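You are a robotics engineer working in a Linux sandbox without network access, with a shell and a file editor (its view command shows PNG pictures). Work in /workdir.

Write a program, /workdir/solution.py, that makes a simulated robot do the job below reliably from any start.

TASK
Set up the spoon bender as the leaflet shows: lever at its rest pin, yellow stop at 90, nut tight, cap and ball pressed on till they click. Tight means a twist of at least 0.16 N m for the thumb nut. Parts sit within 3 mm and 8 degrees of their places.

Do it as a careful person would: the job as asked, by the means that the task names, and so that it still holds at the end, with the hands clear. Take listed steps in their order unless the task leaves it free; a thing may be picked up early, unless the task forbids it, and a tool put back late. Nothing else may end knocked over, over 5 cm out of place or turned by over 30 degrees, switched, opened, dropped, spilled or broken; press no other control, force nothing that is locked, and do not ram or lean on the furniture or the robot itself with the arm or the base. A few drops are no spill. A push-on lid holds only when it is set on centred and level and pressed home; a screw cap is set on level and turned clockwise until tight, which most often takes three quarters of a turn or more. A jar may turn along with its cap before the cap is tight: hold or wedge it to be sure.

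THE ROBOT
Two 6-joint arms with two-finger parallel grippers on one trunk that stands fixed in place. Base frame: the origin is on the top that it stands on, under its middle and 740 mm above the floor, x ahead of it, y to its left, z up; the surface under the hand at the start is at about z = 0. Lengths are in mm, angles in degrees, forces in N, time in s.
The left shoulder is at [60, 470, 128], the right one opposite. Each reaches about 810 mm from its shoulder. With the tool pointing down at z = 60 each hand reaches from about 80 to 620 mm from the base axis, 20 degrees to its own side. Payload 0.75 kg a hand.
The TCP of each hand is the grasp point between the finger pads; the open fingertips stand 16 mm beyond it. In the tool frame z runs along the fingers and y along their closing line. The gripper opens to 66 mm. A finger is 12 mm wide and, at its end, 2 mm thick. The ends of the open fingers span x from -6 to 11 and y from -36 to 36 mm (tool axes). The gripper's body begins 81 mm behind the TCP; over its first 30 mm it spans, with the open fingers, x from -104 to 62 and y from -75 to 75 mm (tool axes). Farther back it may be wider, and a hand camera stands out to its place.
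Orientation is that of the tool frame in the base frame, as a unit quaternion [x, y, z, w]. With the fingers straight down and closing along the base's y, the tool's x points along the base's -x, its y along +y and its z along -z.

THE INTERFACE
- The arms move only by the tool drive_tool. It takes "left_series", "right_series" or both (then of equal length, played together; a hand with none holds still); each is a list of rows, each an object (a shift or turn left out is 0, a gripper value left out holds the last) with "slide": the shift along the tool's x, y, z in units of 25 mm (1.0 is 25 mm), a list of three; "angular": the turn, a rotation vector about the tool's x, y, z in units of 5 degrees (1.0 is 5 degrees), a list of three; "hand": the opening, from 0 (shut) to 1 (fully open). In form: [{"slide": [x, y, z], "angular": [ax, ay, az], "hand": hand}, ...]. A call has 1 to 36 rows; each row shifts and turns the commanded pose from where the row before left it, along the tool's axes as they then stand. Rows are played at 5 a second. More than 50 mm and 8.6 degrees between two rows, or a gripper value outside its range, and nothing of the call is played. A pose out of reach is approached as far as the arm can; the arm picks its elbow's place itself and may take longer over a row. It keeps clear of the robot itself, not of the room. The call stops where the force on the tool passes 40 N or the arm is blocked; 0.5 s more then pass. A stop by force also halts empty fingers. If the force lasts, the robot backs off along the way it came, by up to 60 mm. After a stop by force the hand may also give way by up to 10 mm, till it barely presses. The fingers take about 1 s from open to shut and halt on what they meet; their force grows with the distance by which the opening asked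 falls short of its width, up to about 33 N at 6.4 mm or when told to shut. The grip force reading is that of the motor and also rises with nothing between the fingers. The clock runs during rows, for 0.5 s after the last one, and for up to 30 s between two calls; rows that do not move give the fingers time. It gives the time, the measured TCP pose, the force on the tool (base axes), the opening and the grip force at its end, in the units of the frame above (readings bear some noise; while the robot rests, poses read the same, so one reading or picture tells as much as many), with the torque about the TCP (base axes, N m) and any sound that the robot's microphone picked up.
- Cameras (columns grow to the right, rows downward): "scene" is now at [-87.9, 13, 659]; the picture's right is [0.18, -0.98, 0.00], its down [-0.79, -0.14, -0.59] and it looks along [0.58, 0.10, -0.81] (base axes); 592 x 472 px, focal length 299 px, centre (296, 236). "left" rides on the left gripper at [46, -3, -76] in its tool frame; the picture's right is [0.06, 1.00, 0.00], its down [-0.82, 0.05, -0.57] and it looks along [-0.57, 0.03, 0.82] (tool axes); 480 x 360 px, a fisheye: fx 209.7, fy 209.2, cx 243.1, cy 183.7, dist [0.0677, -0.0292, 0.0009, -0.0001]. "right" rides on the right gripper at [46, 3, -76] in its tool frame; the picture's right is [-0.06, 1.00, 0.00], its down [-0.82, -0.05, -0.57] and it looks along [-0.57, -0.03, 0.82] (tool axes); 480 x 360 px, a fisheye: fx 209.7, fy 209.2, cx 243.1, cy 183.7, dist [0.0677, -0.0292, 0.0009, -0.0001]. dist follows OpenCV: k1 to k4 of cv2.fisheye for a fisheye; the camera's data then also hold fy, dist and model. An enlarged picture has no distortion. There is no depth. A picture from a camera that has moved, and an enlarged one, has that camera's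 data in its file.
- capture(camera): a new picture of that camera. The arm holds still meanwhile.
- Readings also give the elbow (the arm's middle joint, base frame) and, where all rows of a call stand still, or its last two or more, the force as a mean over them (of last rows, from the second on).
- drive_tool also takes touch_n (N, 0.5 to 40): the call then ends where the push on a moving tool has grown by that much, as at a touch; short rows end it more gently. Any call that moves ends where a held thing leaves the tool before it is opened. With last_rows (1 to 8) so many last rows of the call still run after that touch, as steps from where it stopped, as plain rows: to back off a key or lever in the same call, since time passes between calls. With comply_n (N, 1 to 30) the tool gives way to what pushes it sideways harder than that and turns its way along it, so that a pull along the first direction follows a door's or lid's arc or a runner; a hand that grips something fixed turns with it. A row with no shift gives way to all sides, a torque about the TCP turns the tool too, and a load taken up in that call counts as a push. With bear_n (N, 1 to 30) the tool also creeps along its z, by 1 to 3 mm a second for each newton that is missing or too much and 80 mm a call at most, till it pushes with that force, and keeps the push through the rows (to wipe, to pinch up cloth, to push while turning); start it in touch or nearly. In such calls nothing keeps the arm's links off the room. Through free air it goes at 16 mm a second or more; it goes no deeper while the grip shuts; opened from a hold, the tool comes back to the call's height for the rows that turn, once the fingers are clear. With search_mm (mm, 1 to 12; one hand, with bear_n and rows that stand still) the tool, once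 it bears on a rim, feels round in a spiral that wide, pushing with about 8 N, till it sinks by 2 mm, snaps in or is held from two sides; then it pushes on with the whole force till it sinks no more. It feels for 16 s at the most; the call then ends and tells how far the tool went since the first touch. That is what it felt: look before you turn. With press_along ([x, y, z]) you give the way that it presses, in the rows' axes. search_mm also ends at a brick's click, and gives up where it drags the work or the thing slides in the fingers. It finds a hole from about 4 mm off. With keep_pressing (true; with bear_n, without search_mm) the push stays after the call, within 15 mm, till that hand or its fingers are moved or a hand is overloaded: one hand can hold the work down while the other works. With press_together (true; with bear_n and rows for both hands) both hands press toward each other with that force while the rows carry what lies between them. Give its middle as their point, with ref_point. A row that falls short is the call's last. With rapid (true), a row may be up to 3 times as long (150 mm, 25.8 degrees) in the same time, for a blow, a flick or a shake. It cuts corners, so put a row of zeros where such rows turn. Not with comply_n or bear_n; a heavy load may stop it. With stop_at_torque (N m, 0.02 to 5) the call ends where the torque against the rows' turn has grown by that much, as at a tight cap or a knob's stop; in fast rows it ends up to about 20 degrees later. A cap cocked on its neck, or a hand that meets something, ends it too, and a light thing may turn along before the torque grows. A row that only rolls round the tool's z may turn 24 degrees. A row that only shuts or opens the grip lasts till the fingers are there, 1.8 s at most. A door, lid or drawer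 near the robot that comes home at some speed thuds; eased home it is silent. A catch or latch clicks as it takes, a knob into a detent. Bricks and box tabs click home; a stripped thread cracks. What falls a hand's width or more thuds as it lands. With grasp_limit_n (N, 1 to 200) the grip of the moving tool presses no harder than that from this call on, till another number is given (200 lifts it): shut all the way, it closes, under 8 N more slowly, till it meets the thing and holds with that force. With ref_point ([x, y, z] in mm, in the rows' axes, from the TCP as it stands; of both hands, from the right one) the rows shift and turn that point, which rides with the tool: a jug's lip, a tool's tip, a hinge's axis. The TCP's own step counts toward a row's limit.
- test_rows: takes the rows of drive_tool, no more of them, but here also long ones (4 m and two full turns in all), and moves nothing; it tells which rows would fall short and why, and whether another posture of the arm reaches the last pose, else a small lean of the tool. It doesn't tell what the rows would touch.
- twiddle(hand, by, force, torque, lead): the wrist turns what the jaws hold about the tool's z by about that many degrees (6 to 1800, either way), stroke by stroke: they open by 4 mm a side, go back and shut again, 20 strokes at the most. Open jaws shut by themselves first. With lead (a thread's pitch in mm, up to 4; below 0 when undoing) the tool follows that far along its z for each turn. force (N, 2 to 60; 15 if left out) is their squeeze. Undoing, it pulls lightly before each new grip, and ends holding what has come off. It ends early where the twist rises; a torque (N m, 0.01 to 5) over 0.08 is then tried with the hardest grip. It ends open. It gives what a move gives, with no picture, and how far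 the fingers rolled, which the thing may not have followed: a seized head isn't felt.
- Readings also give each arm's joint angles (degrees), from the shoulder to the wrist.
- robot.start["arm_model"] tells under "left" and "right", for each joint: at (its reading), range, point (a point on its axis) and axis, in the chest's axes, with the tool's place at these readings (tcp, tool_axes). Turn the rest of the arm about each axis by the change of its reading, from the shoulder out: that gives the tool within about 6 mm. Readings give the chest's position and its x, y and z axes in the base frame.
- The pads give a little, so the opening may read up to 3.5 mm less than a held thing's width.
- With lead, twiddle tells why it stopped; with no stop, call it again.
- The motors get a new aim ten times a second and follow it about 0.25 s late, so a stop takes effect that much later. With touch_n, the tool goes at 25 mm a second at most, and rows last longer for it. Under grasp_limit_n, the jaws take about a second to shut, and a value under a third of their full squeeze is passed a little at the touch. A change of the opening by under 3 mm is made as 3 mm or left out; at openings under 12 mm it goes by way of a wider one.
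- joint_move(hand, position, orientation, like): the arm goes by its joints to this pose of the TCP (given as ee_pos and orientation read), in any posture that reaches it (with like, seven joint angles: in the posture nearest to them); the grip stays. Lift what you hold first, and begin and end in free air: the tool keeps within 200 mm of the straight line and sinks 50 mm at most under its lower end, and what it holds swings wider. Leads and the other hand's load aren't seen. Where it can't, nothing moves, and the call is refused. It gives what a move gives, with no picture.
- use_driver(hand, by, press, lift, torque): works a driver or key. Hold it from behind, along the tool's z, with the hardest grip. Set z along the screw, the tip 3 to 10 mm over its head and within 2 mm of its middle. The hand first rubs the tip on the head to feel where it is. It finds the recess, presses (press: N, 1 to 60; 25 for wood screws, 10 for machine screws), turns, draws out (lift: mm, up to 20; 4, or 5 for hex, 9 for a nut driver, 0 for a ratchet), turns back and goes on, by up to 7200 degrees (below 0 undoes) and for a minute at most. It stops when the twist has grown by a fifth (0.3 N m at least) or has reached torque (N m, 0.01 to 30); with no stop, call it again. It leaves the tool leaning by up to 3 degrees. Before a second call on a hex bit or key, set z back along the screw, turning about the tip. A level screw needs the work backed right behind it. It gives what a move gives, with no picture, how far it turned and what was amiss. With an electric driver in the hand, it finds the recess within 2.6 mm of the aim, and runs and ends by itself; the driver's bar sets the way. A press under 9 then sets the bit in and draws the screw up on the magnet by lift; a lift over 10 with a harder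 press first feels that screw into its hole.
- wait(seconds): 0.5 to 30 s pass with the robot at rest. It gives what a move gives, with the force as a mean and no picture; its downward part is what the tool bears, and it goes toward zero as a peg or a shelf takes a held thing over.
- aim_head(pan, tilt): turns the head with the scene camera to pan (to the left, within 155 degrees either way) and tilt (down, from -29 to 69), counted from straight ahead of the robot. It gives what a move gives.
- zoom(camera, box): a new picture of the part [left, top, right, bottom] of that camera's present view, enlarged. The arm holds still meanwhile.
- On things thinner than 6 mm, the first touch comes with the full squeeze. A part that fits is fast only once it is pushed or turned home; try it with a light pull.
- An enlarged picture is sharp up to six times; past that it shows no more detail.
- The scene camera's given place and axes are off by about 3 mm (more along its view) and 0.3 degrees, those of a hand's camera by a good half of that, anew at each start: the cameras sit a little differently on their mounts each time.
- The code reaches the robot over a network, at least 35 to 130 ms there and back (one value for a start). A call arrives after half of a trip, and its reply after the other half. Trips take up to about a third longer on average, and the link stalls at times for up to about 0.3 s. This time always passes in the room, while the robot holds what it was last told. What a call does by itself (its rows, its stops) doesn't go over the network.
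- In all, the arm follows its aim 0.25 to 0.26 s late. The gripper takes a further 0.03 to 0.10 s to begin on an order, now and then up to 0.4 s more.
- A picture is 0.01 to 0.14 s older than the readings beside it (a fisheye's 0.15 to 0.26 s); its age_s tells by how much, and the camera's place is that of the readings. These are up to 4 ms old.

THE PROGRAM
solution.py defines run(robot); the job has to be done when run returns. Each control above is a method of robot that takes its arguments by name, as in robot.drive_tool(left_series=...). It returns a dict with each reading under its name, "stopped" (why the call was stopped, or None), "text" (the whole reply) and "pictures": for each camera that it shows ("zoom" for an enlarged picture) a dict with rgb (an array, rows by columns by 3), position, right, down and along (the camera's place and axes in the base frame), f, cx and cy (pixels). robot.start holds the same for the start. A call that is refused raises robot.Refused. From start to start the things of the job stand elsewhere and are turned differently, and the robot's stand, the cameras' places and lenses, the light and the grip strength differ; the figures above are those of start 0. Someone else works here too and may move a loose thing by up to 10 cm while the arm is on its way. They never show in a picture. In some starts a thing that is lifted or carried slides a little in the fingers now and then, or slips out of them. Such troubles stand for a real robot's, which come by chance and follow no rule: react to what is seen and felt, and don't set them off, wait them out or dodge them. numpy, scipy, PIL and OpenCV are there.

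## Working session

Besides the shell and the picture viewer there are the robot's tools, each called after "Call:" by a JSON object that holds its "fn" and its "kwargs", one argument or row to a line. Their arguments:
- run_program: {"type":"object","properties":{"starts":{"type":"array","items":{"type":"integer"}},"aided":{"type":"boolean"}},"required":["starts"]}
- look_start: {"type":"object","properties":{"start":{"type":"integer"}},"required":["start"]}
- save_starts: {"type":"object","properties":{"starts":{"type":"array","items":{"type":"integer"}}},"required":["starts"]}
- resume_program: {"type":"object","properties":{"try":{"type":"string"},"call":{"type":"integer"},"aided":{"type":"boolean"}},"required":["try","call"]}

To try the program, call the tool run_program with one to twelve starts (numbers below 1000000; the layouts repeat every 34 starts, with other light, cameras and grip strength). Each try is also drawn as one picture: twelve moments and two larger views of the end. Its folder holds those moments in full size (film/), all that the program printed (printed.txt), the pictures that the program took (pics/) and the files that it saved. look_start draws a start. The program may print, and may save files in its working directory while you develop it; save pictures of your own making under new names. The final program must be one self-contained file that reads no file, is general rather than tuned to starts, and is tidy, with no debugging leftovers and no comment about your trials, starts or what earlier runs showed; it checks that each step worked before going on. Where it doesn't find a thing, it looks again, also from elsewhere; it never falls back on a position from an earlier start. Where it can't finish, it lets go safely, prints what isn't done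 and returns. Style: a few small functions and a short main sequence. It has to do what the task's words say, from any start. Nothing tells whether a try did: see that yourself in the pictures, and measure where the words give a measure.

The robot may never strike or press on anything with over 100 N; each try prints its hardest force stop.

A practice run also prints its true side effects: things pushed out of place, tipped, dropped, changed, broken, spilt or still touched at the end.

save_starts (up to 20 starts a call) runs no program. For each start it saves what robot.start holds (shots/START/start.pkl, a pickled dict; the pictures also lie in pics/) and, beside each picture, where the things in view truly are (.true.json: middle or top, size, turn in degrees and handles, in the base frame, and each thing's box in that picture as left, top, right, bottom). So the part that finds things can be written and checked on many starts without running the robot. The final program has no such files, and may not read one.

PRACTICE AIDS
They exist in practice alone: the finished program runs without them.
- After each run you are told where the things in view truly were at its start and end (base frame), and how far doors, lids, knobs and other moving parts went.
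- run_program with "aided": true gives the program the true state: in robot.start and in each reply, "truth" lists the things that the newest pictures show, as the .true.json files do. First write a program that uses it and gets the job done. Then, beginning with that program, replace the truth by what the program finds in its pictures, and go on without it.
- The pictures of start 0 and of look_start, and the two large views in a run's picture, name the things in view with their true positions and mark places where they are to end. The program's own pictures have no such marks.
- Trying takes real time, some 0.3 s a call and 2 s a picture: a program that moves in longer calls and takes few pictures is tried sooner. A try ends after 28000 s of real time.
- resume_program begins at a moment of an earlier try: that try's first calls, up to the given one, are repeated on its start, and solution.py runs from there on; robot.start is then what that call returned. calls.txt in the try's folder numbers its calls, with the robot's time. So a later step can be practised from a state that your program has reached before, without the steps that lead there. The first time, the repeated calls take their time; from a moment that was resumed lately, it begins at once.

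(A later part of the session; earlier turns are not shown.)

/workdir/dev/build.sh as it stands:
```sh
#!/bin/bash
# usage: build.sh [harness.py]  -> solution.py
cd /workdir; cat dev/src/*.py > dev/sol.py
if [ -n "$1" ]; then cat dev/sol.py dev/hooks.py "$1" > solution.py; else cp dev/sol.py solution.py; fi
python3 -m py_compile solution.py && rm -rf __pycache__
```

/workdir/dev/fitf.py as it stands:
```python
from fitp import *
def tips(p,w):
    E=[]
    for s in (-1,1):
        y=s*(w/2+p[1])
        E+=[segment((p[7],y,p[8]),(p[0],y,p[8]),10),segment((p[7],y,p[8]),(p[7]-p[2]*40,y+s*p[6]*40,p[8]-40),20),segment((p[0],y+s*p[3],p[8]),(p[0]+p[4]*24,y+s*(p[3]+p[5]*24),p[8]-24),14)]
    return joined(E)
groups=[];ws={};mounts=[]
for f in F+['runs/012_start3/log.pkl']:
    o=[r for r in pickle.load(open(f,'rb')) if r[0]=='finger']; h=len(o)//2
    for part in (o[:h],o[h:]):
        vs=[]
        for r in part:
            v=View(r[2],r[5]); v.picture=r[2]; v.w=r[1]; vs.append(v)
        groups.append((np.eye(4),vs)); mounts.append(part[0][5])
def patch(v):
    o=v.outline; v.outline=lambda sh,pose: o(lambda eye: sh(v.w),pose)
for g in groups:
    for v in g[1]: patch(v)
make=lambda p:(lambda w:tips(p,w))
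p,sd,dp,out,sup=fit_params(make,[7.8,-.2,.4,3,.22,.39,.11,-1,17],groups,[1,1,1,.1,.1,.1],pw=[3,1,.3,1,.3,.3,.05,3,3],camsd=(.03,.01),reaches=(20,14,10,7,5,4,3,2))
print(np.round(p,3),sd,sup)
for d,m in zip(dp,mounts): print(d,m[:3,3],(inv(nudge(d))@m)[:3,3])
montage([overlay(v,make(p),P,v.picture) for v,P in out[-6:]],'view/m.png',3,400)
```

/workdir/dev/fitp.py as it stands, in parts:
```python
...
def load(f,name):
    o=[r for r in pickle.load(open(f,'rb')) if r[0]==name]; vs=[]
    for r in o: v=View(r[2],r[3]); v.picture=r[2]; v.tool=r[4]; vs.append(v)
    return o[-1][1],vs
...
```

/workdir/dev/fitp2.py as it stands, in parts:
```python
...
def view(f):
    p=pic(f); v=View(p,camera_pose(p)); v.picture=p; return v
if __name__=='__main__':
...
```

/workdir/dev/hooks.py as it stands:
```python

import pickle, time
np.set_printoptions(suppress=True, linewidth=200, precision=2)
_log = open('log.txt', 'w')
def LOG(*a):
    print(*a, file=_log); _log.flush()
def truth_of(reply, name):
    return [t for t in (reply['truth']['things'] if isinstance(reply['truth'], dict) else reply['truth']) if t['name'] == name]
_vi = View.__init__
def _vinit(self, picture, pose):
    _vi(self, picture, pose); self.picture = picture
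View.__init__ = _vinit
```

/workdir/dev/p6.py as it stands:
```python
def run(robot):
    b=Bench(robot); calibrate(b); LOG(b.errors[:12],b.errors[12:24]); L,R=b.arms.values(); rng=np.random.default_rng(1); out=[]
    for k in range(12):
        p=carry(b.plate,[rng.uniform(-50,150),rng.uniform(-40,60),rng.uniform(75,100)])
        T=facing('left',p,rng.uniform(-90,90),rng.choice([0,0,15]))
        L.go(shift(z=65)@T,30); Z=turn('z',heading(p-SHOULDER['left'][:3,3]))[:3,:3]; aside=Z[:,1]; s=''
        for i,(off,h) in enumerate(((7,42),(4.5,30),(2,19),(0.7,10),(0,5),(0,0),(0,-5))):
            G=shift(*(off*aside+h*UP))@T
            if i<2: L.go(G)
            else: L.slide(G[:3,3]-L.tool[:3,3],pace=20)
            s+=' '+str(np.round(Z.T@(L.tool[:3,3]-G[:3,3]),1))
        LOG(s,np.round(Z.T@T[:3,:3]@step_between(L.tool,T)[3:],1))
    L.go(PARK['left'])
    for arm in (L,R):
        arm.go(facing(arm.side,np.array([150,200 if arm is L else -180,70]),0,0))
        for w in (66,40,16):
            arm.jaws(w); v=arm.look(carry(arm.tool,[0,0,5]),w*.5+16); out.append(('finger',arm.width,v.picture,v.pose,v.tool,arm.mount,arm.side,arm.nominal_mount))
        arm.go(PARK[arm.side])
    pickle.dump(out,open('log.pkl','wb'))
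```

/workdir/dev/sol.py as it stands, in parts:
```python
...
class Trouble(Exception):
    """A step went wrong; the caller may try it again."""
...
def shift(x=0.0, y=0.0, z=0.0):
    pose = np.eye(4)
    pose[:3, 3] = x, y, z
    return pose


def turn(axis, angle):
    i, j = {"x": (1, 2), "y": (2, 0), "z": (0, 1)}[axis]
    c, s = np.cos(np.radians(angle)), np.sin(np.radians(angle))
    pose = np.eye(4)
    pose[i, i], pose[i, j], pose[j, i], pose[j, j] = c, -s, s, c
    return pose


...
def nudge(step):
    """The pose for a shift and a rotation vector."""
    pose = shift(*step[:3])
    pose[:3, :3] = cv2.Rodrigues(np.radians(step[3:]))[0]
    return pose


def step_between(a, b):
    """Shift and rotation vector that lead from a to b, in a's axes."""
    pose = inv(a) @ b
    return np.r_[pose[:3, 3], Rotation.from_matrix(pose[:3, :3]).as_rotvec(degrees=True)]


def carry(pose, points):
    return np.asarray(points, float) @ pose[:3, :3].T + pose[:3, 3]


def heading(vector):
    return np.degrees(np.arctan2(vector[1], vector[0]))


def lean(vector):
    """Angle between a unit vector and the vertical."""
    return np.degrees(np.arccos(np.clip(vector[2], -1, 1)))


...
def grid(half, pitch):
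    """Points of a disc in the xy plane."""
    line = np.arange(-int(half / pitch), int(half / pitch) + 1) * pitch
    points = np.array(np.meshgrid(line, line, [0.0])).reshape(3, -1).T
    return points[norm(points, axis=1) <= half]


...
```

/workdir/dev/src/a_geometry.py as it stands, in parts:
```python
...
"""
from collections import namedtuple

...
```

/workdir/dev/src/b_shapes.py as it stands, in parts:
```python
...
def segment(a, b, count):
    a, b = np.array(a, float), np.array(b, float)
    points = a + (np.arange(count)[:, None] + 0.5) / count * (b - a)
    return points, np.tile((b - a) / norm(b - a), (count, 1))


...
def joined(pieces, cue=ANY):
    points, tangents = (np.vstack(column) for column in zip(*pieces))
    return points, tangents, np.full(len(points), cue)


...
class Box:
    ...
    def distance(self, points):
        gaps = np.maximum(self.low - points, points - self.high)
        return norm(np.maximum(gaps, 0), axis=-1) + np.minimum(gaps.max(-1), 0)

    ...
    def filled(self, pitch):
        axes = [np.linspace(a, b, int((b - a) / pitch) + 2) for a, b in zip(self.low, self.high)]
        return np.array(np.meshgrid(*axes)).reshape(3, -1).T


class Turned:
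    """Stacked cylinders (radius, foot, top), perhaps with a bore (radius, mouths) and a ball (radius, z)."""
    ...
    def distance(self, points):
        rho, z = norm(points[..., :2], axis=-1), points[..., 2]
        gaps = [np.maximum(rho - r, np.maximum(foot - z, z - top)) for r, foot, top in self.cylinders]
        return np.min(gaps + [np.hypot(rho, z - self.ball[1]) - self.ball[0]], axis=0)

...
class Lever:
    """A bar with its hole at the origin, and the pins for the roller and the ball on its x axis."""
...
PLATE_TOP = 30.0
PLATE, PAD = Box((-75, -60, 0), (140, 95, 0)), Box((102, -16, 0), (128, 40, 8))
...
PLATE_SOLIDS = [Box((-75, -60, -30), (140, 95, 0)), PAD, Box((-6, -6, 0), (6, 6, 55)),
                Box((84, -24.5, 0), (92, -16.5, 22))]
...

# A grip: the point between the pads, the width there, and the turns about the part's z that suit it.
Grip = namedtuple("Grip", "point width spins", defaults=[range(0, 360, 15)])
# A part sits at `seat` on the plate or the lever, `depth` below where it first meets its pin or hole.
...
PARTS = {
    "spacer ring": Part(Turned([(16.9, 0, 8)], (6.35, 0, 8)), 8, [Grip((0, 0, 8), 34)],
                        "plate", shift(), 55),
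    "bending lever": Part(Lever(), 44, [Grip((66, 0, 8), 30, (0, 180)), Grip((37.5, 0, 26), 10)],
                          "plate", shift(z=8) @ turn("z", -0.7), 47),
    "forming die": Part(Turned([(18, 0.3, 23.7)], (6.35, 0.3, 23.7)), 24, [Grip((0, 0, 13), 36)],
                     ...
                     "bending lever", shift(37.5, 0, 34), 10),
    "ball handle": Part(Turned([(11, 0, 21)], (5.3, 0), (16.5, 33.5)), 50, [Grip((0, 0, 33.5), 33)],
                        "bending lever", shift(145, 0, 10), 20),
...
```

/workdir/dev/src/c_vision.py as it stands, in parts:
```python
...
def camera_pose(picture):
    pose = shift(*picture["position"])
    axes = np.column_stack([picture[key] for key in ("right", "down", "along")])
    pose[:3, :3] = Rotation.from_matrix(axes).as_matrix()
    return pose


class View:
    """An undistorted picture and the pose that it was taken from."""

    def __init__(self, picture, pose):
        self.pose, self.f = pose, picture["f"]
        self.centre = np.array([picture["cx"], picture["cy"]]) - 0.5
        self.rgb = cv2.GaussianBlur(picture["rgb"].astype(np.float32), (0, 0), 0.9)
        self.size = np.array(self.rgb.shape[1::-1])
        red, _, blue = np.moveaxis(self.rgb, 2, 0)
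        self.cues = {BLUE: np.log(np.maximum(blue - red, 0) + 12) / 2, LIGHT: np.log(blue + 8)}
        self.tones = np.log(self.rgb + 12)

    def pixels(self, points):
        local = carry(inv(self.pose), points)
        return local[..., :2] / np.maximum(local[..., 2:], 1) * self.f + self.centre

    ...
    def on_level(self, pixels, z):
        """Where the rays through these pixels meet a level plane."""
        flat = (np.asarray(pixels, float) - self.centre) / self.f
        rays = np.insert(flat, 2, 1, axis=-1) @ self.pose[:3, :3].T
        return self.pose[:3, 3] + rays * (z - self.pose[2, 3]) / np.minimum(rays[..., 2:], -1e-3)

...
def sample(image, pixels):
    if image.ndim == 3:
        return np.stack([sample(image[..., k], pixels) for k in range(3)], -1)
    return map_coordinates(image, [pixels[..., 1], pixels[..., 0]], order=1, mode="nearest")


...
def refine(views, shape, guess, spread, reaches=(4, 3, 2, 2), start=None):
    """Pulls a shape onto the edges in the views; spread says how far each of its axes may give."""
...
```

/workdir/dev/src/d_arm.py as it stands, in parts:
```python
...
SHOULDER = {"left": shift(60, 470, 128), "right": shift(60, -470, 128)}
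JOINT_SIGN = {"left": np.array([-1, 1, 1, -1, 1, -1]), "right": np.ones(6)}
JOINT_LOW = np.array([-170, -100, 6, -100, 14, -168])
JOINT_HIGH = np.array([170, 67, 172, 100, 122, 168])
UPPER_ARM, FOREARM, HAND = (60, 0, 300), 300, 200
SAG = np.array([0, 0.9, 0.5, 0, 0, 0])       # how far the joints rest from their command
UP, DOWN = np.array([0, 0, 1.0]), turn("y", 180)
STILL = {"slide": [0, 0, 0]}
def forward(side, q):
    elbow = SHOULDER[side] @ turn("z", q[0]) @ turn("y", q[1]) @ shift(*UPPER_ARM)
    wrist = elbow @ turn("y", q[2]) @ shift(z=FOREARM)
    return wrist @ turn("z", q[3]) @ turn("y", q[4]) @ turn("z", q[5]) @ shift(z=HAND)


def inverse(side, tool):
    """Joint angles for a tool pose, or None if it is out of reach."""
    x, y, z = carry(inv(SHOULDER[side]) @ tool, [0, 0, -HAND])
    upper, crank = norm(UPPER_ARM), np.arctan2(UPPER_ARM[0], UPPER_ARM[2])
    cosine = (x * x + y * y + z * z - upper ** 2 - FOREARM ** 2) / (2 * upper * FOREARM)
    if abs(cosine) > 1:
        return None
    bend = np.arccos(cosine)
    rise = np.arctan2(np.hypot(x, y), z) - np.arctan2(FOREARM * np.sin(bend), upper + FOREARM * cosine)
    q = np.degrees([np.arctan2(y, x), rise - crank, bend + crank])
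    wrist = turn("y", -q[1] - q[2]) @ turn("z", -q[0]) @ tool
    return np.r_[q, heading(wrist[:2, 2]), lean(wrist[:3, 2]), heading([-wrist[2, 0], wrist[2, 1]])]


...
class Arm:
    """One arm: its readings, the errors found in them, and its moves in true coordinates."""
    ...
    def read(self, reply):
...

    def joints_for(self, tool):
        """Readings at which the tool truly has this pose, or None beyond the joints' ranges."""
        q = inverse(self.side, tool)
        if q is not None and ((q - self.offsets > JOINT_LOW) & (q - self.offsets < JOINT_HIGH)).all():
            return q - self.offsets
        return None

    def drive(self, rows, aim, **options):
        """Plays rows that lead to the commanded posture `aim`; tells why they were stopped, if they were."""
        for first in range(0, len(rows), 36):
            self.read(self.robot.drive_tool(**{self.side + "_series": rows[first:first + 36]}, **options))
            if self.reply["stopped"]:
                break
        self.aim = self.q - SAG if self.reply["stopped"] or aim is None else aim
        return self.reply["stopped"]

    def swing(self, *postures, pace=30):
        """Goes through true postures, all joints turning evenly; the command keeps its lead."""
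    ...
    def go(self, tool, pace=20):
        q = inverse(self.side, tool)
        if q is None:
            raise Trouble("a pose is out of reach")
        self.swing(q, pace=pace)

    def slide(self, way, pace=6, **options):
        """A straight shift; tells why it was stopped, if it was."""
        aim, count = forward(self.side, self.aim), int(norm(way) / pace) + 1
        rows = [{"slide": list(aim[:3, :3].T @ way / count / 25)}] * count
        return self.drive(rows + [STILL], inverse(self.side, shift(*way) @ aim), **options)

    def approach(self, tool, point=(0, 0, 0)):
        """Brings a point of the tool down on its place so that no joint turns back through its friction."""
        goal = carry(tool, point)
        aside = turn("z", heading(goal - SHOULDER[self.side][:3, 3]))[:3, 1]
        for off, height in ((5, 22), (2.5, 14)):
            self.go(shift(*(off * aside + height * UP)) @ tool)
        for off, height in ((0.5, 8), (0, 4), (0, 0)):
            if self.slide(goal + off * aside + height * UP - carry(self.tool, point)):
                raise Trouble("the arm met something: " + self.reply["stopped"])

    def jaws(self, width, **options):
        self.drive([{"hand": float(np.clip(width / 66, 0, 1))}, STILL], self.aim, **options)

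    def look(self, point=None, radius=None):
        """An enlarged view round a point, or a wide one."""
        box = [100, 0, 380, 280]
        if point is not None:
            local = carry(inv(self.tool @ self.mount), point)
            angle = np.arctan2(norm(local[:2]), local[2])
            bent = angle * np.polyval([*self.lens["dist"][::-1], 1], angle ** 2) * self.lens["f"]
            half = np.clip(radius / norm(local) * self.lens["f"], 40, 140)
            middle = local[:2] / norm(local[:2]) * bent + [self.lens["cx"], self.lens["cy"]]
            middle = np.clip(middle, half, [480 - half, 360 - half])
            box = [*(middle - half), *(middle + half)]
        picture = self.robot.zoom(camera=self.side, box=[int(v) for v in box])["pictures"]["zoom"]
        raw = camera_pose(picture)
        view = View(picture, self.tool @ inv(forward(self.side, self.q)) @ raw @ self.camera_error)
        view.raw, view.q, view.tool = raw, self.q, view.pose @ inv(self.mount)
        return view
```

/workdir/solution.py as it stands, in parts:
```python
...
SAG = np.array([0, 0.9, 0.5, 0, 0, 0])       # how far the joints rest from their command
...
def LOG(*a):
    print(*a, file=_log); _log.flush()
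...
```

```bash
cd /workdir
cat >> dev/src/b_shapes.py <<'EOF'
# The hand, in the tool's frame.
TIP, PAD_MIDDLE = 17.0, 2.5
HAND_BODY = np.vstack([box.filled(25) for box in (
    Box((-30, -75, -120), (30, 75, -81)), Box((-108, -25, -145), (-55, 25, -81)),
    Box((45, -12, -90), (62, 12, -68)), Box((-35, -35, -225), (35, 35, -150)))])


def finger_corners(width, back):
    """The corners of both fingers' cross-sections at some distance from their tips."""
    xs, ys = (-2 - 0.36 * min(back, 60), 7.7 + 0.2 * back), (0.1 * back - 0.1, 2.9 + 0.42 * min(back, 66))
    return np.array([[x, side * (width / 2 + y), TIP - back] for side in (-1, 1) for y in ys for x in xs])


def finger_shape(width):
    tip, neck = finger_corners(width, 0), finger_corners(width, 26)
    edges = [segment(tip[k + a], other[k + b], 14) for k in (0, 4)
             for a, other, b in ((0, tip, 1), (0, neck, 0), (3, neck, 3))]
    return lambda eye: joined(edges)


EOF
python3 - <<'EOF'
p='/workdir/dev/src/d_arm.py'; s=open(p).read()
a=s.index('    def approach(self'); b=s.index('    def jaws(')
s=s[:a]+'''    def approach(self, tool, point=(0, 0, 0)):
        """Brings a point of the tool down on its place so that no joint turns back through its friction."""
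        goal, q = carry(tool, point), inverse(self.side, tool)
        if q is None:
            raise Trouble("a pose is out of reach")
        run_up = carry(forward(self.side, q - RUN_UP), WRIST) - carry(tool, WRIST)
        for share in (2, 1.15, 0.7):
            self.go(shift(*share * run_up) @ tool)
        for offset in (0.35 * run_up, 0.04 * run_up + 3 * UP, 0):
            self.slide(goal + offset - carry(self.tool, point))

'''+s[b:]
s=s.replace("def slide(self, way, pace=6,","def slide(self, way, pace=12,")
s=s.replace("UPPER_ARM, FOREARM, HAND = (60, 0, 300), 300, 200\n","UPPER_ARM, FOREARM, WRIST = (60, 0, 300), 300, (0, 0, -200)\n")
s=s.replace("@ shift(z=HAND)","@ shift(z=-WRIST[2])").replace("[0, 0, -HAND]","WRIST")
s=s.replace("UP, DOWN =","RUN_UP = np.array([0.8, 1.9, 1.5, 0, 0, 0])  # more than the joints' friction bands\nUP, DOWN =")
s=s.replace('''        raw = camera_pose(picture)
        view = View(picture, self.tool @ inv(forward(self.side, self.q)) @ raw @ self.camera_error)
        view.raw, view.q, view.tool = raw, self.q, view.pose @ inv(self.mount)
        return view
''','''        q, seen_from = self.q, inv(forward(self.side, self.q)) @ camera_pose(picture)
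        return View(picture, lambda: forward(self.side, q + self.offsets) @ seen_from @ self.camera_error)
''')
open(p,'w').write(s)
p='/workdir/dev/src/c_vision.py'; s=open(p).read()
s=s.replace('''    """An undistorted picture and the pose that it was taken from."""

    def __init__(self, picture, pose):
        self.pose, self.f = pose, picture["f"]''','''    """An undistorted picture; `locate` tells its camera's pose by the errors known at the time."""

    def __init__(self, picture, locate):
        self.locate, self.pose, self.f = locate, locate(), picture["f"]''')
open(p,'w').write(s)
s=open('/workdir/dev/hooks.py').read().replace("_vi(self, picture, pose)","_vi(self, picture, pose)")
for f in ('fitp.py','fitp2.py','fitf.py'):
    t=open('/workdir/dev/'+f).read().replace("View(r[2],r[3])","View(r[2],lambda: r[3])").replace("View(p,camera_pose(p))","View(p,lambda: camera_pose(p))").replace("View(r[2],r[5])","View(r[2],lambda: r[5])"); open('/workdir/dev/'+f,'w').write(t)
EOF
cat > dev/src/e_world.py <<'EOF'
# ---------------------------------------------------------------- the bench and the calibration

ARM_SPREAD = [1, 0.5, 0.7, 3, 3, 3] + [1.5] * 3 + [0.2] * 3      # joint offsets, camera mount
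HEAD_SPREAD = [2.5, 2.5, 5, 0.3, 0.3, 0.3]
COARSE, FINE = (50, 40, 30, 20, 12, 8, 4, 3, 2), (12, 8, 4, 3, 2)   # how far edges are sought, in pixels
ROBOT_SOLIDS = [(shift(), Turned([(55, 0, 20), (35, 0, 700)]))] + [
    (shift(*pose[:2, 3]), Turned([(104, 0, 25), (70, 0, 160)])) for pose in SHOULDER.values()]


class Bench:
    """What is known of the bench: the plate, the parts, the obstacles, and the errors of arms and cameras."""

    def __init__(self, robot):
        self.robot = robot
        self.arms = {side: Arm(robot, side) for side in ("left", "right")}
        self.head_error, self.plate, self.first_plate = np.eye(4), None, None
        self.sightings, self.errors = [], np.zeros(33)
        self.poses, self.solids, self.clutter = {}, list(ROBOT_SOLIDS), np.zeros((0, 3))

    def look(self, point=None, radius=None):
        """The scene camera's whole view, or its view round a point of the last whole one."""
        if point is None:
            picture = self.robot.capture(camera="scene")["pictures"]["scene"]
        else:
            half = max(radius * self.whole.f / norm(point - self.whole.pose[:3, 3]), 39) * np.array([1.254, 1])
            middle = np.clip(self.whole.pixels(point), half, self.whole.size - half)
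            box = [int(v) for v in (*(middle - half), *(middle + half))]
            picture = self.robot.zoom(camera="scene", box=box)["pictures"]["zoom"]
        view = View(picture, lambda: camera_pose(picture) @ self.head_error)
        if point is None:
            self.whole = view
        return view

    def learn(self, view, fit, expected):
        """Adds a sighting, with the pose that its thing should have before the camera, and refits all errors."""
        doubt = inv(fit.weight + 1e-6 * np.eye(6)) + np.diag([0.3] * 3 + [0.08] * 3) ** 2
        self.sightings.append((inv(view.pose) @ fit.pose, expected, np.linalg.cholesky(inv(doubt)).T))
        spread = np.r_[ARM_SPREAD, ARM_SPREAD, HEAD_SPREAD, 50, 50, 10]

        def misfit(errors):
            self.adopt(errors)
            misses = [root @ step_between(seen, expect()) for seen, expect, root in self.sightings]
            return np.concatenate([errors / spread, *misses])

        self.adopt(least_squares(misfit, self.errors, max_nfev=4, x_scale=spread).x)

    def adopt(self, errors):
        self.errors = errors
        for arm, own in zip(self.arms.values(), errors[:24].reshape(2, 12)):
            arm.offsets, arm.camera_error = own[:6], nudge(own[6:])
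        self.head_error = nudge(errors[24:30])
        self.plate = self.first_plate @ shift(*errors[30:32]) @ turn("z", errors[32])

    def seat(self, name):
        part = PARTS[name]
        return (self.plate if part.on == "plate" else self.poses[part.on]) @ part.seat

    def gaps(self, points, without=None):
        """Distance of each point from the nearest known thing but one."""
        solids = self.solids + [(self.plate, solid) for solid in PLATE_SOLIDS]
        solids += [(pose, PARTS[name].shape) for name, pose in self.poses.items() if name != without]
        return np.min([solid.distance(carry(inv(pose), points)) for pose, solid in solids], axis=0)


def facing(side, point, yaw=0.0, tilt=0.0):
    """A tool pose at a point: yaw counts from the arm's own direction, tilt points the fingers outward."""
    outward = heading(point - SHOULDER[side][:3, 3])
    return shift(*point) @ turn("z", outward) @ turn("y", -tilt) @ turn("z", yaw) @ DOWN


def park(arm):
    arm.swing(np.array([-8 if arm.side == "left" else 8, -20, 108, 0, 92, 0]))


def find_plate(bench):
    view = bench.look()
    red, green, blue = np.moveaxis(view.rgb, 2, 0)
    spots = view.on_level(np.argwhere((blue > 1.5 * red + 4) & (blue > 1.15 * green))[:, ::-1], PLATE_TOP)
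    spots = spots[(spots[:, 0] > 80) & (spots[:, 0] < 700)]
    if len(spots) < 200:
        raise Trouble("the plate is not in view")
    spot = spots[norm(spots - np.median(spots, axis=0), axis=1) < 150].mean(0)
    view = bench.look(spot, 125)
    guesses = [shift(*spot) @ turn("z", yaw) @ shift(*-(PLATE.low + PLATE.high) / 2) for yaw in range(0, 360, 30)]
    fit = max((refine([view], plate_shape, guess, [30, 30, 6, 0.5, 0.5, 30], COARSE) for guess in guesses),
              key=lambda fit: fit.support)
    if fit.support < 0.55:
        raise Trouble("the plate is not clearly seen")
    bench.first_plate = shift(*fit.pose[:2, 3], PLATE_TOP) @ turn("z", heading(fit.pose[:2, 0]))
    bench.learn(view, fit, lambda: inv(view.locate()) @ bench.plate)


def sight_plate(bench, arm):
    view = arm.look()
    fit = max((refine([view], plate_shape, bench.plate, [15] * 3 + [5] * 3, reaches) for reaches in (COARSE, FINE)),
              key=lambda fit: fit.support)
    if fit.support > 0.5:
        bench.learn(view, fit, lambda: inv(view.locate()) @ bench.plate)
    return fit.support > 0.5


def sight_fingers(bench, arm):
    arm.jaws(40)
    view = arm.look(arm.tool[:3, 3], 36)
    view.pose = arm.mount
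    fit = refine([view], finger_shape(arm.width), np.eye(4), [2] * 3 + [0.2] * 3, COARSE[2:])
    if fit.support > 0.6:
        bench.learn(view, fit, lambda: inv(arm.mount))
    arm.jaws(66)


def calibrate(bench):
    """Finds the plate, then the errors of both arms by looking at it from several sides."""
    for arm in bench.arms.values():
        park(arm)
    bench.robot.aim_head(pan=15, tilt=57)
    find_plate(bench)
    middle = carry(bench.plate, [25, 10, 0])
    looks = {"left": [((0, 0, 140), 0, 0), ((-10, 0, 120), 70, 0), ((-50, 30, 120), 0, 20),
                      ((-20, 0, 120), -60, 0), ((-40, -70, 120), -90, 0)],
             "right": [((-60, -130, 160), 0, 35), ((-110, -150, 130), 30, 15), ((-20, -130, 130), -40, 30)]}
    for side, arm in bench.arms.items():
        sight_fingers(bench, arm)
        good = 0
        for offset, yaw, tilt in looks[side]:
            tool = facing(side, middle + offset, yaw, tilt)
            if arm.joints_for(tool) is not None:
                arm.go(tool, pace=30)
                good += sight_plate(bench, arm)
        park(arm)
        if good < 2:
            raise Trouble(f"the {side} hand's camera does not find the plate")


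EOF
cat > dev/src/g_plan.py <<'EOF'
# ---------------------------------------------------------------- planning

Plan = namedtuple("Plan", "arm hold width goal")     # hold: the tool's pose in the part's frame
HOVER = 60


def route(arm, tool):
    """The postures that lead down to a tool pose from well above everything, or None."""
    low, near = (inverse(arm.side, shift(z=height) @ tool) for height in (0, HOVER))
    if low is None or near is None or not all(arm.allows(q) for q in (low, near)):
        return None
    reach = norm(carry(inv(SHOULDER[arm.side]) @ tool, WRIST)[:2])
    hub, high = (inverse(arm.side, SHOULDER[arm.side] @ turn("z", low[0]) @ shift(out, 0, up) @ DOWN)
                 for out, up in ((350, 70), (np.clip(reach, 290, 520), 45)))
    hub[5] = near[5]
    high[3:] = (hub[3:] + near[3:]) / 2
    return [hub, high, near, low]


def tightness(bench, arm, tool, width, name):
    """How close to things the arm comes on its way to a tool pose; infinite where it cannot go."""
    postures = route(arm, tool)
    if postures is None:
        return np.inf
    postures = np.linspace(postures[:-1], postures[1:], 4, axis=1)[:, 1:].reshape(-1, 6)
    fingers, body, links = [], [], []
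    for k, q in enumerate(postures):
        pose, opening = forward(arm.side, q), width if k > 5 else 66
        ends = np.vstack([finger_corners(opening, back) for back in (0, 6, 13, 21, 30, 40, 52, 66, 82)])
        fingers.append(carry(pose, np.vstack([ends, (ends[::2] + ends[1::2]) / 2])))
        body.append(carry(pose, HAND_BODY))
        upper = SHOULDER[arm.side] @ turn("z", q[0]) @ turn("y", q[1])
        links += [carry(upper, [20, 0, 300]), *np.linspace(carry(upper, UPPER_ARM), carry(pose, WRIST), 6)]
    fingers, body = np.vstack(fingers), np.vstack(body)
    gap = min(bench.gaps(fingers, name).min(), bench.gaps(body, name).min() - 5,
              bench.gaps(np.array(links)).min() - 45, body[:, 2].min() - 22)
    if gap < 1:
        return np.inf
    crowd = bench.clutter[norm(bench.clutter - tool[:3, 3], axis=1) < 80]
    low = fingers[fingers[:, 2] < 23]
    crowded = (norm(crowd[:, None, :2] - low[:, :2], axis=2) < 4).any(1).sum()
    return 120 / min(gap, 15) + 3 * crowded ** 0.5


def holds(name, pose):
    """The ways to grip a part where it lies: hold, width and the hand's lean."""
    part = PARTS[name]
    floor = lowest(name, pose)
    for point, width, spins in part.grips:
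        tips = finger_corners(width + 14, 0)
        for spin in spins:
            for pitch in range(-175, 181, 5):
                hold = shift(*point) @ turn("z", spin) @ turn("y", 180 + pitch) @ shift(-PAD_MIDDLE, 0, 7 - TIP)
                tool = pose @ hold
                if tool[2, 2] < -0.6 and abs(tool[2, 1]) < 0.3:
                    short = max(floor + 1.5 - carry(tool, tips)[:, 2].min(), 0) / -tool[2, 2]
                    if short < 4:
                        yield hold @ shift(z=-short), width, lean(-tool[:3, 2]) + 60 * abs(tool[2, 1]) + 3 * short


def lowest(name, pose):
    """The height of a part's lowest point."""
    shape = PARTS[name].shape
    points = np.vstack([shape(np.array(eye))[0] for eye in ((900, 0, 0), (-900, 0, 0), (0, 900, 0), (0, -900, 0))])
    return carry(pose, points)[:, 2].min()


def cheapest(bench, name, arms, goals, most_slant=180):
    """The safest way to take a part from where it lies to one of the goal poses, or None."""
    pose, options = bench.poses[name], []
    for hold, width, cost in holds(name, pose):
        if lean(-hold[:3, 2]) <= most_slant:
            for arm in arms:
                if route(arm, pose @ hold):
                    options.append((cost + 30 * (width < 12) + 5 * np.random.rand(), Plan(arm, hold, width, None)))
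    best, least = None, np.inf
    for cost, plan in sorted(options, key=lambda option: option[0]):
        ends = sorted(((lean(-(goal @ plan.hold)[:3, 2]) + extra, k) for k, (goal, extra) in enumerate(goals)))
        ends = [(extra, goals[k][0]) for extra, k in ends if -(goals[k][0] @ plan.hold)[2, 2] > 0.57]
        if not ends or cost + ends[0][0] + 16 > least:
            continue
        cost += tightness(bench, plan.arm, pose @ plan.hold, plan.width + 14, name)
        for extra, goal in ends:
            if cost + extra + 8 >= least:
                break
            total = cost + extra + tightness(bench, plan.arm, goal @ plan.hold, plan.width + 10, name)
            if total < least:
                best, least = plan._replace(goal=goal), total
    return best


def free_spot(bench, name):
    """The clearest place on the table that both arms reach."""
    spots = grid(130, 15) + [210, 10, 10]
    spots = spots[(spots[:, 0] > 160) & (np.hypot(spots[:, 0] - 60, abs(spots[:, 1]) + 470) < 540)]
    room = bench.gaps(spots, name)
    if len(bench.clutter):
        room = np.minimum(room, np.sort(norm(spots[:, None] - bench.clutter, axis=2), axis=1)[:, :8].max(1))
    return spots[np.argmax(np.minimum(room, 90) - 0.05 * norm(spots - [210, 10, 0], axis=1))] * [1, 1, 0]


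def plan_fitting(bench, name):
    seat, lever = bench.seat(name), name == "bending lever"
    if lean(bench.poses[name][:3, 2]) > 25:
        return None
    goals = [(seat @ turn("z", spin), 0) for spin in ([0] if lever else range(0, 360, 30))]
    return cheapest(bench, name, [bench.arms["left"]], goals, 1 if name in PRESSED + ("thumb nut",) else 21)


def plan_moving(bench, name):
    """A move to a free spot that, if it can, also brings the part nearer to upright."""
    spot, slant = free_spot(bench, name), lean(bench.poses[name][:3, 2])
    middle = shift(-70 if name == "bending lever" else 0, 0, -PARTS[name].height / 2)
    for tilt in (lying_tilt(name) if slant > 135 else 0, slant):
        attitude = turn("y", tilt) @ middle
        attitude = shift(z=-lowest(name, attitude)) @ attitude
        spins = range(0, 360, 30)
        goals = [(shift(*spot) @ turn("z", yaw) @ attitude, abs(yaw - 180) / 6 if tilt > 25 else 0) for yaw in spins]
        goals = [(goal, extra) for goal, extra in goals
                 if bench.gaps(carry(goal, PARTS[name].shape(900 * UP + 1)[0]), name).min() > 8]
        plan = cheapest(bench, name, bench.arms.values(), goals)
        if plan:
            return plan
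    raise Trouble(f"no hand can get at the {name}")


def lying_tilt(name):
    return {"ball handle": 80.5, "angle stop": 79.5, "tall stop": 90, "thumb nut": 63}.get(name, 90)


PRESSED = ("push cap", "ball handle")


EOF
python3 - <<'EOF'
p='/workdir/dev/src/d_arm.py'; s=open(p).read()
a=s.index('    def joints_for('); b=s.index('    def drive(')
s=s[:a]+'''    def allows(self, q):
        """Whether a true posture lies well within the joints' ranges."""
        return q is not None and ((q - self.offsets > JOINT_LOW) & (q - self.offsets < JOINT_HIGH)).all()

'''+s[b:]
s=s.replace("JOINT_LOW = np.array([-170, -100, 6, -100, 14, -168])","JOINT_LOW = np.array([-130, -45, 28, -100, 16, -160])").replace("JOINT_HIGH = np.array([170, 67, 172, 100, 122, 168])","JOINT_HIGH = np.array([130, 67, 168, 100, 120, 160])")
open(p,'w').write(s)
p='/workdir/dev/src/e_world.py'; s=open(p).read()
s=s.replace("if arm.joints_for(tool) is not None:","if arm.allows(inverse(side, tool)):")
open(p,'w').write(s)
EOF
cat > dev/truthw.py <<'EOF'
def truth_pose(t):
    name=t['name']; c=t['centre']
    if name=='bending lever': return shift(*c)@turn('z',t['yaw'])@shift(-71.5,0,-22)
    h=PARTS[name].height
    if t['tilt']<20: return shift(*c)@shift(z=-h/2)
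    return shift(*c)@turn('z',AXIS.get(name,t['yaw']))@turn('y',t['tilt'])@shift(z=-h/2)
AXIS={}
def leaflet_solid(t):
    return (shift(*t['centre'][:2])@turn('z',t['yaw']+90)@shift(-96)@turn('y',28.3),Box((0,-210,0),(150,210,301)))
EOF
cat > dev/plantest.py <<'EOF'
import sys,pickle,json,time,glob; sys.path.insert(0,'dev')
from fitp2 import *
exec(open('dev/truthw.py').read())
class R: pass
def world(s):
    r=R(); r.start=pickle.load(open(f'shots/{s}/start.pkl','rb')); b=Bench(r); b.robot=None
    v=view(f'shots/{s}/pics/000_scene.png'); b.look=lambda *a: v
    th={}
    for c in ('scene','left','right'):
        for t in json.load(open(f'shots/{s}/pics/000_{c}.true.json'))['things']: th[(t['name'],tuple(t['centre']))]=t
    find_plate(b)
    for t in th.values():
        if t['name']=='leaflet': b.solids.append(leaflet_solid(t))
        if t['name']=='ball handle':
            g=lambda y: shift(*t['centre'])@turn('z',y)@turn('y',80.5)@shift(z=-25)
            red=(v.rgb[...,0]>1.8*v.rgb[...,1]).astype(float)
            AXIS['ball handle']=max(range(0,360,10),key=lambda y: sample(red,v.pixels(carry(g(y),np.r_[grid(13,4)+[0,0,33.5],np.roll(grid(14,4),1,1)+[0,0,33.5],np.roll(grid(9,3),1,1)+[0,0,9]]))).sum())
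        if t['name'] in PARTS: b.poses[t['name']]=truth_pose(t)
    b.solids.append((shift(y=585),Box((-900,0,0),(900,200,900))))
    return b
if __name__=='__main__':
  for s in map(int,sys.argv[1:]):
    try: b=world(s)
    except Trouble as e: print(s,e); continue
    out=[]; t0=time.time()
    for name in PARTS:
        if name not in b.poses: out.append('?'); continue
        o=name.split()[-1][:3] if 'stop' not in name else name[:3]
        for k in range(4):
            try: p=plan_fitting(b,name) ; fit=p is not None; p=p or plan_moving(b,name)
            except Trouble: o+=' FAIL%s'%b.poses[name][:2,3].round(); break
            o+=' %s%d/%d%s'%(p.arm.side[0],lean(-(b.poses[name]@p.hold)[:3,2]),lean(-(p.goal@p.hold)[:3,2]),'p' if p.width<12 else '')
            b.poses[name]=p.goal
            if fit: break
        b.poses[name]=b.seat(name); out.append(o)
    print(s,'|'.join(out),'%.0fs'%(time.time()-t0))
EOF
dev/build.sh dev/p6.py; export OMP_NUM_THREADS=1 OPENBLAS_NUM_THREADS=1; (timeout 550 python3 dev/plantest.py 0 1 2 3 4 5 6 7 8 9 > /tmp/o1 2>&1 &  timeout 550 python3 dev/plantest.py 10 11 12 13 14 15 16 17 18 19 >/tmp/o2 2>&1; wait); cat /tmp/o1 /tmp/o2
```

```text
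0 rin l0/0|lev l4/4|die l0/0|nut l0/0|rol l0/0|cap l0/0|han FAIL[445. 215.]|ang r0/0 l0/0|tal r15/15 l0/0 26s
1 rin l0/0|lev l0/0p|die l0/0|nut l0/0|rol l0/0|cap l0/0|han r32/50 l0/0|ang l19/19|tal r24/24 l0/0 24s
2 rin l0/0|lev l0/0p|die l0/0|nut l0/0|rol l0/0|cap l0/0|han l28/54 l0/0|ang r0/0 l0/0|tal l19/19 18s
3 rin l0/0|lev l0/0p|die l0/0|nut l0/0|rol l0/0|cap r0/0 l0/0|han r30/50 l0/0|ang r4/4 l0/0|tal r10/10 l0/0 28s
4 rin l0/0|lev l0/0p|die l0/0|nut l0/0|rol l0/0|cap l0/0|han l30/50 l0/0|ang l15/15|tal r25/25 l0/0 26s
5 rin l0/0|lev l0/0p|die l0/0|nut l0/0|rol l0/0|cap r0/0 l0/0|han r17/17 l0/0 l0/0 l0/0|ang r0/0 l0/0|tal r0/0 l0/0 29s
6 rin l24/24 l0/0|lev l4/4|die l0/0|nut l0/0|rol l4/4|cap l0/0|han l0/0 l0/0 r0/0 l0/0|ang l20/20|tal r0/0 l0/0 27s
7 rin l0/0|lev l0/0p|die l0/0|nut l0/0|rol l4/4|cap r0/0 l0/0|han l0/0 l0/0 r0/0 r0/0|ang r10/10 l0/0|tal r20/20 l0/0 25s
8 rin l19/19|lev l0/0|die l0/0|nut l0/0|rol l0/0|cap r0/0 l0/0|han r25/54 l0/0|ang r0/0 r0/0 r0/0 r0/0|tal r10/10 l0/0 12s
9 rin l0/0|lev l15/15|die l0/0|nut l0/0|rol l0/0|cap l0/0|han r30/50 l0/0|ang r0/0 l0/0|tal r24/24 l0/0 23s
10 rin l0/0|lev l0/0|die l0/0|nut l0/0|rol l0/0|cap l0/0|han r30/50 l0/0|ang r10/10 l0/0|tal r15/15 l0/0 22s
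11 rin l0/0|lev l0/0p|die l0/0|nut l0/0|rol l4/4|cap r0/0 l0/0|han r0/0 r0/0 r0/0 r0/0|ang r0/0 l0/0|tal r0/0 l0/0 28s
12 rin l0/0|lev r0/0 l0/0|die l0/0|nut l0/0|rol l0/0|cap r0/0 l0/0|han r32/50 l0/0|ang r0/0 l0/0|tal r0/0 l0/0 28s
13 rin l0/0|lev l4/4|die l0/0|nut l0/0|rol l0/0|cap r0/0 l0/0|han FAIL[389.  62.]|ang r0/0 l0/0|tal r4/4 l0/0 30s
14 rin l0/0|lev l0/0p|die l0/0|nut l0/0|rol l0/0|cap l0/0|han l32/50 l0/0|ang l15/15|tal r0/0 l0/0 l0/0 l0/0 27s
15 rin l0/0|lev l0/0|die l0/0|nut l0/0|rol l0/0|cap r0/0 l0/0|han r0/0 r0/0 l0/0 l0/0|ang r0/0 l0/0|tal r14/14 l0/0 18s
16 rin l0/0|lev l14/14p|die l0/0|nut l0/0|rol l10/10|cap r0/0 l0/0|han l15/15 r0/0 l0/0 l0/0|ang r0/0 l0/0|tal r30/30 l0/0 30s
17 rin l0/0|lev l0/0|die l0/0|nut l0/0|rol l0/0|cap r0/0 l0/0|han r41/40 l0/0|ang l15/15|tal r10/10 l0/0 27s
18 rin l0/0|lev l0/0p|die l10/10|nut l0/0|rol l0/0|cap l0/0|han FAIL[426. 178.]|ang l4/4|tal l0/0 23s
19 rin l4/4|lev l4/4|die l0/0|nut l0/0|rol l20/20|cap r0/0 l0/0|han r40/40 l0/0|ang l20/20|tal r19/19 l0/0 12s
```

```bash
cd /workdir && python3 - <<'EOF'
import re
p='/workdir/dev/src/b_shapes.py'; s=open(p).read()
s=s.replace('''# A grip: the point between the pads, the width there, and the turns about the part's z that suit it.
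Grip = namedtuple("Grip", "point width spins", defaults=[range(0, 360, 15)])''','''# A grip: a frame between the pads, the width there, and the turns about that frame's z that suit it.
Grip = namedtuple("Grip", "frame width spins", defaults=[range(0, 360, 15)])
BALL_GRIPS = [Grip(shift(z=33.5), 33), Grip(shift(z=9), 22, (0, 180)), Grip(shift(z=25) @ turn("y", -90), 50, (90, 270)),
              Grip(shift(z=33.5) @ turn("y", -90), 33, (-28, -14, 14, 28, 152, 166, 194, 208))]''')
s=s.replace("[Grip((0, 0, 33.5), 33)]","BALL_GRIPS")
s=re.sub(r"Grip\(\(0, 0, ([\d.]+)\)",r"Grip(shift(z=\1)",s)
s=s.replace("Grip((66, 0, 8)","Grip(shift(66, 0, 8)").replace("Grip((37.5, 0, 26)","Grip(shift(37.5, 0, 26)")
open(p,'w').write(s)
p='/workdir/dev/src/g_plan.py'; s=open(p).read()
a=s.index('def holds('); b=s.index('def lowest(')
s=s[:a]+'''def holds(name, pose):
    """The ways to grip a part where it lies: hold, width and how little it is liked."""
    floor, grips = lowest(name, pose), PARTS[name].grips
    for rank, (frame, width, spins) in enumerate(grips[:1] if name == "ball handle" and upright(pose) else grips):
        tips = finger_corners(width + SPARE, 0)
        for spin, pitch in itertools.product(spins, range(5, 361, 5)):
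            hold = frame @ turn("z", spin) @ turn("y", pitch) @ shift(-PAD_MIDDLE, 0, 7 - TIP)
            tool = pose @ hold
            if tool[2, 2] < -0.6 and abs(tool[2, 1]) < 0.3:
                short = max(floor + 1.5 - carry(tool, tips)[:, 2].min(), 0) / -tool[2, 2]
                dislike = lean(-tool[:3, 2]) + 60 * abs(tool[2, 1]) + 3 * short + 40 * (rank > 0)
                if short < 4:
                    yield hold @ shift(z=-short), width, dislike


def upright(pose):
    return lean(pose[:3, 2]) < 25


'''+s[b:]
s=s.replace("cost + 30 * (width < 12) + 5","cost + 5").replace("plan.width + 14","plan.width + SPARE").replace("plan.width + 10","plan.width + SPARE")
s=s.replace("HOVER = 60\n","HOVER, SPARE = 60, 11        # height for a last look; opening beyond a part's width\n")
s=s.replace("abs(yaw - 180) / 6 if tilt > 25 else 0","(tilt > 25) * 40 * abs(np.cos(np.radians(yaw)))")
s=s.replace("if lean(bench.poses[name][:3, 2]) > 25:","if not upright(bench.poses[name]):")
open(p,'w').write(s)
p='/workdir/dev/src/a_geometry.py'; s=open(p).read()
s=s.replace("from collections import","import itertools\nfrom collections import")
open(p,'w').write(s)
EOF
cat > dev/src/h_hands.py <<'EOF'
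# ---------------------------------------------------------------- taking and putting

def come_down(arm, tool):
    """Goes from anywhere above the bench to hover over a tool pose."""
    postures = route(arm, tool)
    if postures is None:
        raise Trouble("a pose is out of reach")
    arm.swing(*postures[:3])


def go_up(arm):
    """Rises straight out of the work, then draws the arm in."""
    tool = arm.tool
    postures = route(arm, tool)
    arm.slide(HOVER * UP if postures else 25 * UP, pace=15)
    if postures:
        arm.swing(postures[1], postures[0])


def lower(arm, tool, point, beyond=0.0):
    """Lowers a point of the tool straight onto its place; tells how far above it that point got stuck."""
    goal = carry(tool, point)
    while True:
        left = carry(arm.tool, point) - goal
        step = min(left[2] + beyond, 9)
        arm.slide(-step * UP - np.clip(left, -1, 1) * [0.6, 0.6, 0])
        still = carry(arm.tool, point)[2] - goal[2]
        if step < 9 or left[2] - still < 3:
            return still


def held_pose(arm, name, guess):
    """The pose of the gripped part in the tool's frame, as the hand's camera shows it."""
    part = PARTS[name]
    if arm.width < 6:
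        raise Trouble(f"the {name} is not in the hand")
    if name == "bending lever":
        views = [arm.look(), arm.look(carry(arm.tool @ guess, [20, 0, 15]), 50)]
    else:
        views = [arm.look(carry(arm.tool @ guess, [0, 0, part.height / 2]), 0.45 * part.height + 22)]
    for view in views:
        view.pose = arm.mount
    fits = [refine(views, part.shape, guess, [2] * 3 + [3, 3, 3 if name == "bending lever" else 0.1], reaches)
            for reaches in (FINE, COARSE[2:], COARSE)]
    fit = max(fits, key=lambda fit: fit.support)
    if fit.support < 0.35:
        raise Trouble(f"the {name} is not where it should be in the hand")
    return fit.pose


def take(bench, name, plan):
    """Picks a part up; gives its pose in the tool's frame."""
    arm, before = plan.arm, bench.poses[name]
    arm.jaws(66)
    come_down(arm, before @ plan.hold)
    look_closely(bench, arm, name)
    if norm(step_between(before, bench.poses[name]) / [6, 6, 6, 12, 12, 12]) > 1:
        raise Trouble(f"the {name} has moved")
    tool = bench.poses[name] @ plan.hold
    arm.jaws(plan.width + SPARE)
    arm.approach(shift(z=12) @ tool)
    if lower(arm, tool, [0, 0, 0]) > 3:
        raise Trouble(f"the fingers met something beside the {name}")
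    held = inv(arm.tool) @ bench.poses.pop(name)
    arm.jaws(0)
    if abs(arm.width + 1.5 - plan.width) > 4:
        raise Trouble(f"the grip missed the {name}")
    go_up(arm)
    return held_pose(arm, name, shift(y=-(held @ plan.hold)[1, 3]) @ held)


def aim_for(arm, name, held, goal):
    """The tool pose that puts the held part at a goal, turned as little as its roundness allows."""
    if name != "bending lever":
        now = inv(goal) @ arm.tool @ held
        goal = goal @ turn("z", heading([now[0, 0] + now[1, 1], now[1, 0] - now[0, 1]]))
    return goal @ inv(held)


def let_go(bench, arm, name, pose):
    arm.jaws(arm.width + SPARE + 2)
    bench.poses[name] = pose
    go_up(arm)


def set_down(bench, name, plan, held):
    arm = plan.arm
    come_down(arm, plan.goal @ inv(held))
    held = held_pose(arm, name, held)
    tool = aim_for(arm, name, held, plan.goal)
    arm.approach(shift(z=6) @ tool)
    lower(arm, tool, [0, 0, 0], beyond=2.5)
    let_go(bench, arm, name, plan.goal)


def line_up(bench, arm, name, held, goal):
    """Measures part and seat from one place; gives the part's pose in the hand and the tool's pose at the seat."""
    held = held_pose(arm, name, held)
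    views = [arm.look(), arm.look(goal[:3, 3], 70)]
    seen = refine(views, plate_shape, bench.plate, [1, 1, 1, 0.3, 0.3, 0.3], FINE).pose
    seat = seen @ inv(bench.plate) @ bench.seat(name)
    if PARTS[name].on != "plate":
        lever = seen @ inv(bench.plate) @ bench.poses["bending lever"]
        seat = refine(views, Lever(), lever, [0.3, 0.3, 0.3, 0.1, 0.1, 0.5], FINE).pose @ PARTS[name].seat
    return held, aim_for(arm, name, held, seat)


def insert(bench, name, plan, held):
    arm, depth = plan.arm, PARTS[name].depth
    come_down(arm, shift(z=depth - 25) @ plan.goal @ inv(held))
    for attempt in range(5):
        held, tool = line_up(bench, arm, name, held, plan.goal)
        foot = held[:3, 3]
        arm.approach(shift(z=depth + 2.5) @ tool, foot)
        NOTE("entry", carry(arm.tool, foot) - carry(tool, foot), step_between(arm.tool, tool)[3:])
        stuck = lower(arm, tool, foot, beyond=3)
        NOTE("stuck", stuck, carry(arm.tool, foot) - carry(tool, foot), arm.reply["left_ft_force"], arm.width, arm.reply.get("sound"))
        if stuck < depth - 3 or name == "thumb nut":
            return stuck
        arm.slide(35 * UP)
    raise Trouble(f"the {name} does not go in")


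EOF
cat > dev/p7.py <<'EOF'
exec(open('/workdir/dev/truthw.py').read()) if False else None
NOTE=LOG
def truths(robot,cam='scene'):
    r=robot.capture(camera=cam); return r['truth']['things'] if isinstance(r['truth'],dict) else r['truth']
def look_closely(bench,arm,name):
    part=PARTS[name]; g=bench.poses[name]; lever=name=='bending lever'
    v=arm.look(carry(g,[60 if lever else 0,0,part.height/2]),90 if lever else part.height*.5+25)
    sp=[4,4,4,.2,.2,3 if lever else .1] if upright(g) else [4,4,4,8,1,.1]
    f=max((refine([v],part.shape,g,sp,r) for r in (FINE,COARSE[2:],COARSE)),key=lambda f:f.support)
    LOG('close',name,'%.2f'%f.support,step_between(g,f.pose)); bench.poses[name]=f.pose
_hp=held_pose
def held_pose(arm,name,guess):
    h=_hp(arm,name,guess); LOG('  held',h[:3,3],step_between(guess,h),arm.width); return h
def run(robot):
    b=Bench(robot); calibrate(b); LOG(b.errors[:12],b.errors[12:24],b.errors[24:])
    for t in truths(robot):
        if t['name']=='leaflet': b.solids.append(leaflet_solid(t))
        if t['name']=='ball handle':
            v=b.look(np.array(t['centre']),60)
            AXIS['ball handle']=max(range(0,360,15),key=lambda y: refine([v],PARTS['ball handle'].shape,shift(*t['centre'])@turn('z',y)@turn('y',80.5)@shift(z=-25),[3,3,3,3,1,.1],FINE).support)
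        if t['name'] in PARTS: b.poses[t['name']]=truth_pose(t)
    b.solids.append((shift(y=585),Box((-900,0,0),(900,200,900))))
    for name in PARTS:
        LOG('==',name)
        while not (plan:=plan_fitting(b,name)):
            plan=plan_moving(b,name); LOG('move',plan.arm.side,plan.width,lean(-plan.hold[:3,2]),plan.goal[:3,3])
            set_down(b,name,plan,take(b,name,plan))
            if plan.arm.side=='right': park(plan.arm)
        LOG('fit',plan.width,lean(-plan.hold[:3,2])); L=plan.arm
        stuck=insert(b,name,plan,take(b,name,plan))
        if name=='thumb nut':
            for k in range(3):
                r=robot.twiddle(hand='left',by=1800,force=20,torque=0.25,lead=1.5); L.read(r); LOG(r['text'][:300].split('time_s')[0],r['text'].split('head pan')[-1],L.tool[:3,3]-b.plate[:3,3])
                if r['stopped']: break
            L.aim=L.q-SAG
        if name in PRESSED:
            for k in range(6):
                L.slide(-4*UP); LOG('press',L.tool[:3,3]-b.seat(name)[:3,3],L.reply['left_ft_force'],L.reply['text'].split('head pan')[-1][20:])
            L.slide(24*UP)
        let_go(b,L,name,b.seat(name))
        LOG([(t['name'],carry(inv(b.plate),t['centre']).round(1),t['yaw'],t['tilt']) for t in truths(robot,'left') if t['name']==name])
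    park(L); b.look(); b.look(b.plate[:3,3],130)
EOF
cat dev/truthw.py dev/p7.py > /tmp/h.py; dev/build.sh /tmp/h.py; sed -i '/^exec(open/d' solution.py; export OMP_NUM_THREADS=1 OPENBLAS_NUM_THREADS=1; (timeout 550 python3 dev/plantest.py 0 5 6 7 8 > /tmp/o1 2>&1 &  timeout 550 python3 dev/plantest.py 11 13 14 16 18 >/tmp/o2 2>&1; wait); cat /tmp/o1 /tmp/o2 | sed 's/.*|han/han/'
```

```text
han l10/10 l30/50 l0/0|ang r0/0 l0/0|tal r15/15 l0/0 24s
han r17/17 r30/50 l0/0|ang r0/0 l0/0|tal r0/0 l0/0 21s
han l0/0 r30/50 l0/0|ang l20/20|tal r0/0 l0/0 21s
han l0/0 l30/50 l0/0|ang r10/10 l0/0|tal r19/19 l0/0 20s
han l45/35 l0/0|ang r0/0 r0/0 r0/0 r0/0|tal r10/10 l0/0 10s
han l0/0 r30/50 l0/0|ang r0/0 l0/0|tal r0/0 l0/0 25s
han r28/54 l0/0|ang r0/0 l0/0|tal r4/4 l0/0 22s
han l32/50 l0/0|ang l15/15|tal r0/0 l0/0 l0/0 l0/0 21s
han l28/54 l0/0|ang r0/0 l0/0|tal r30/30 l0/0 23s
han l0/0 l25/54 l0/0|ang l4/4|tal l0/0 20s
```

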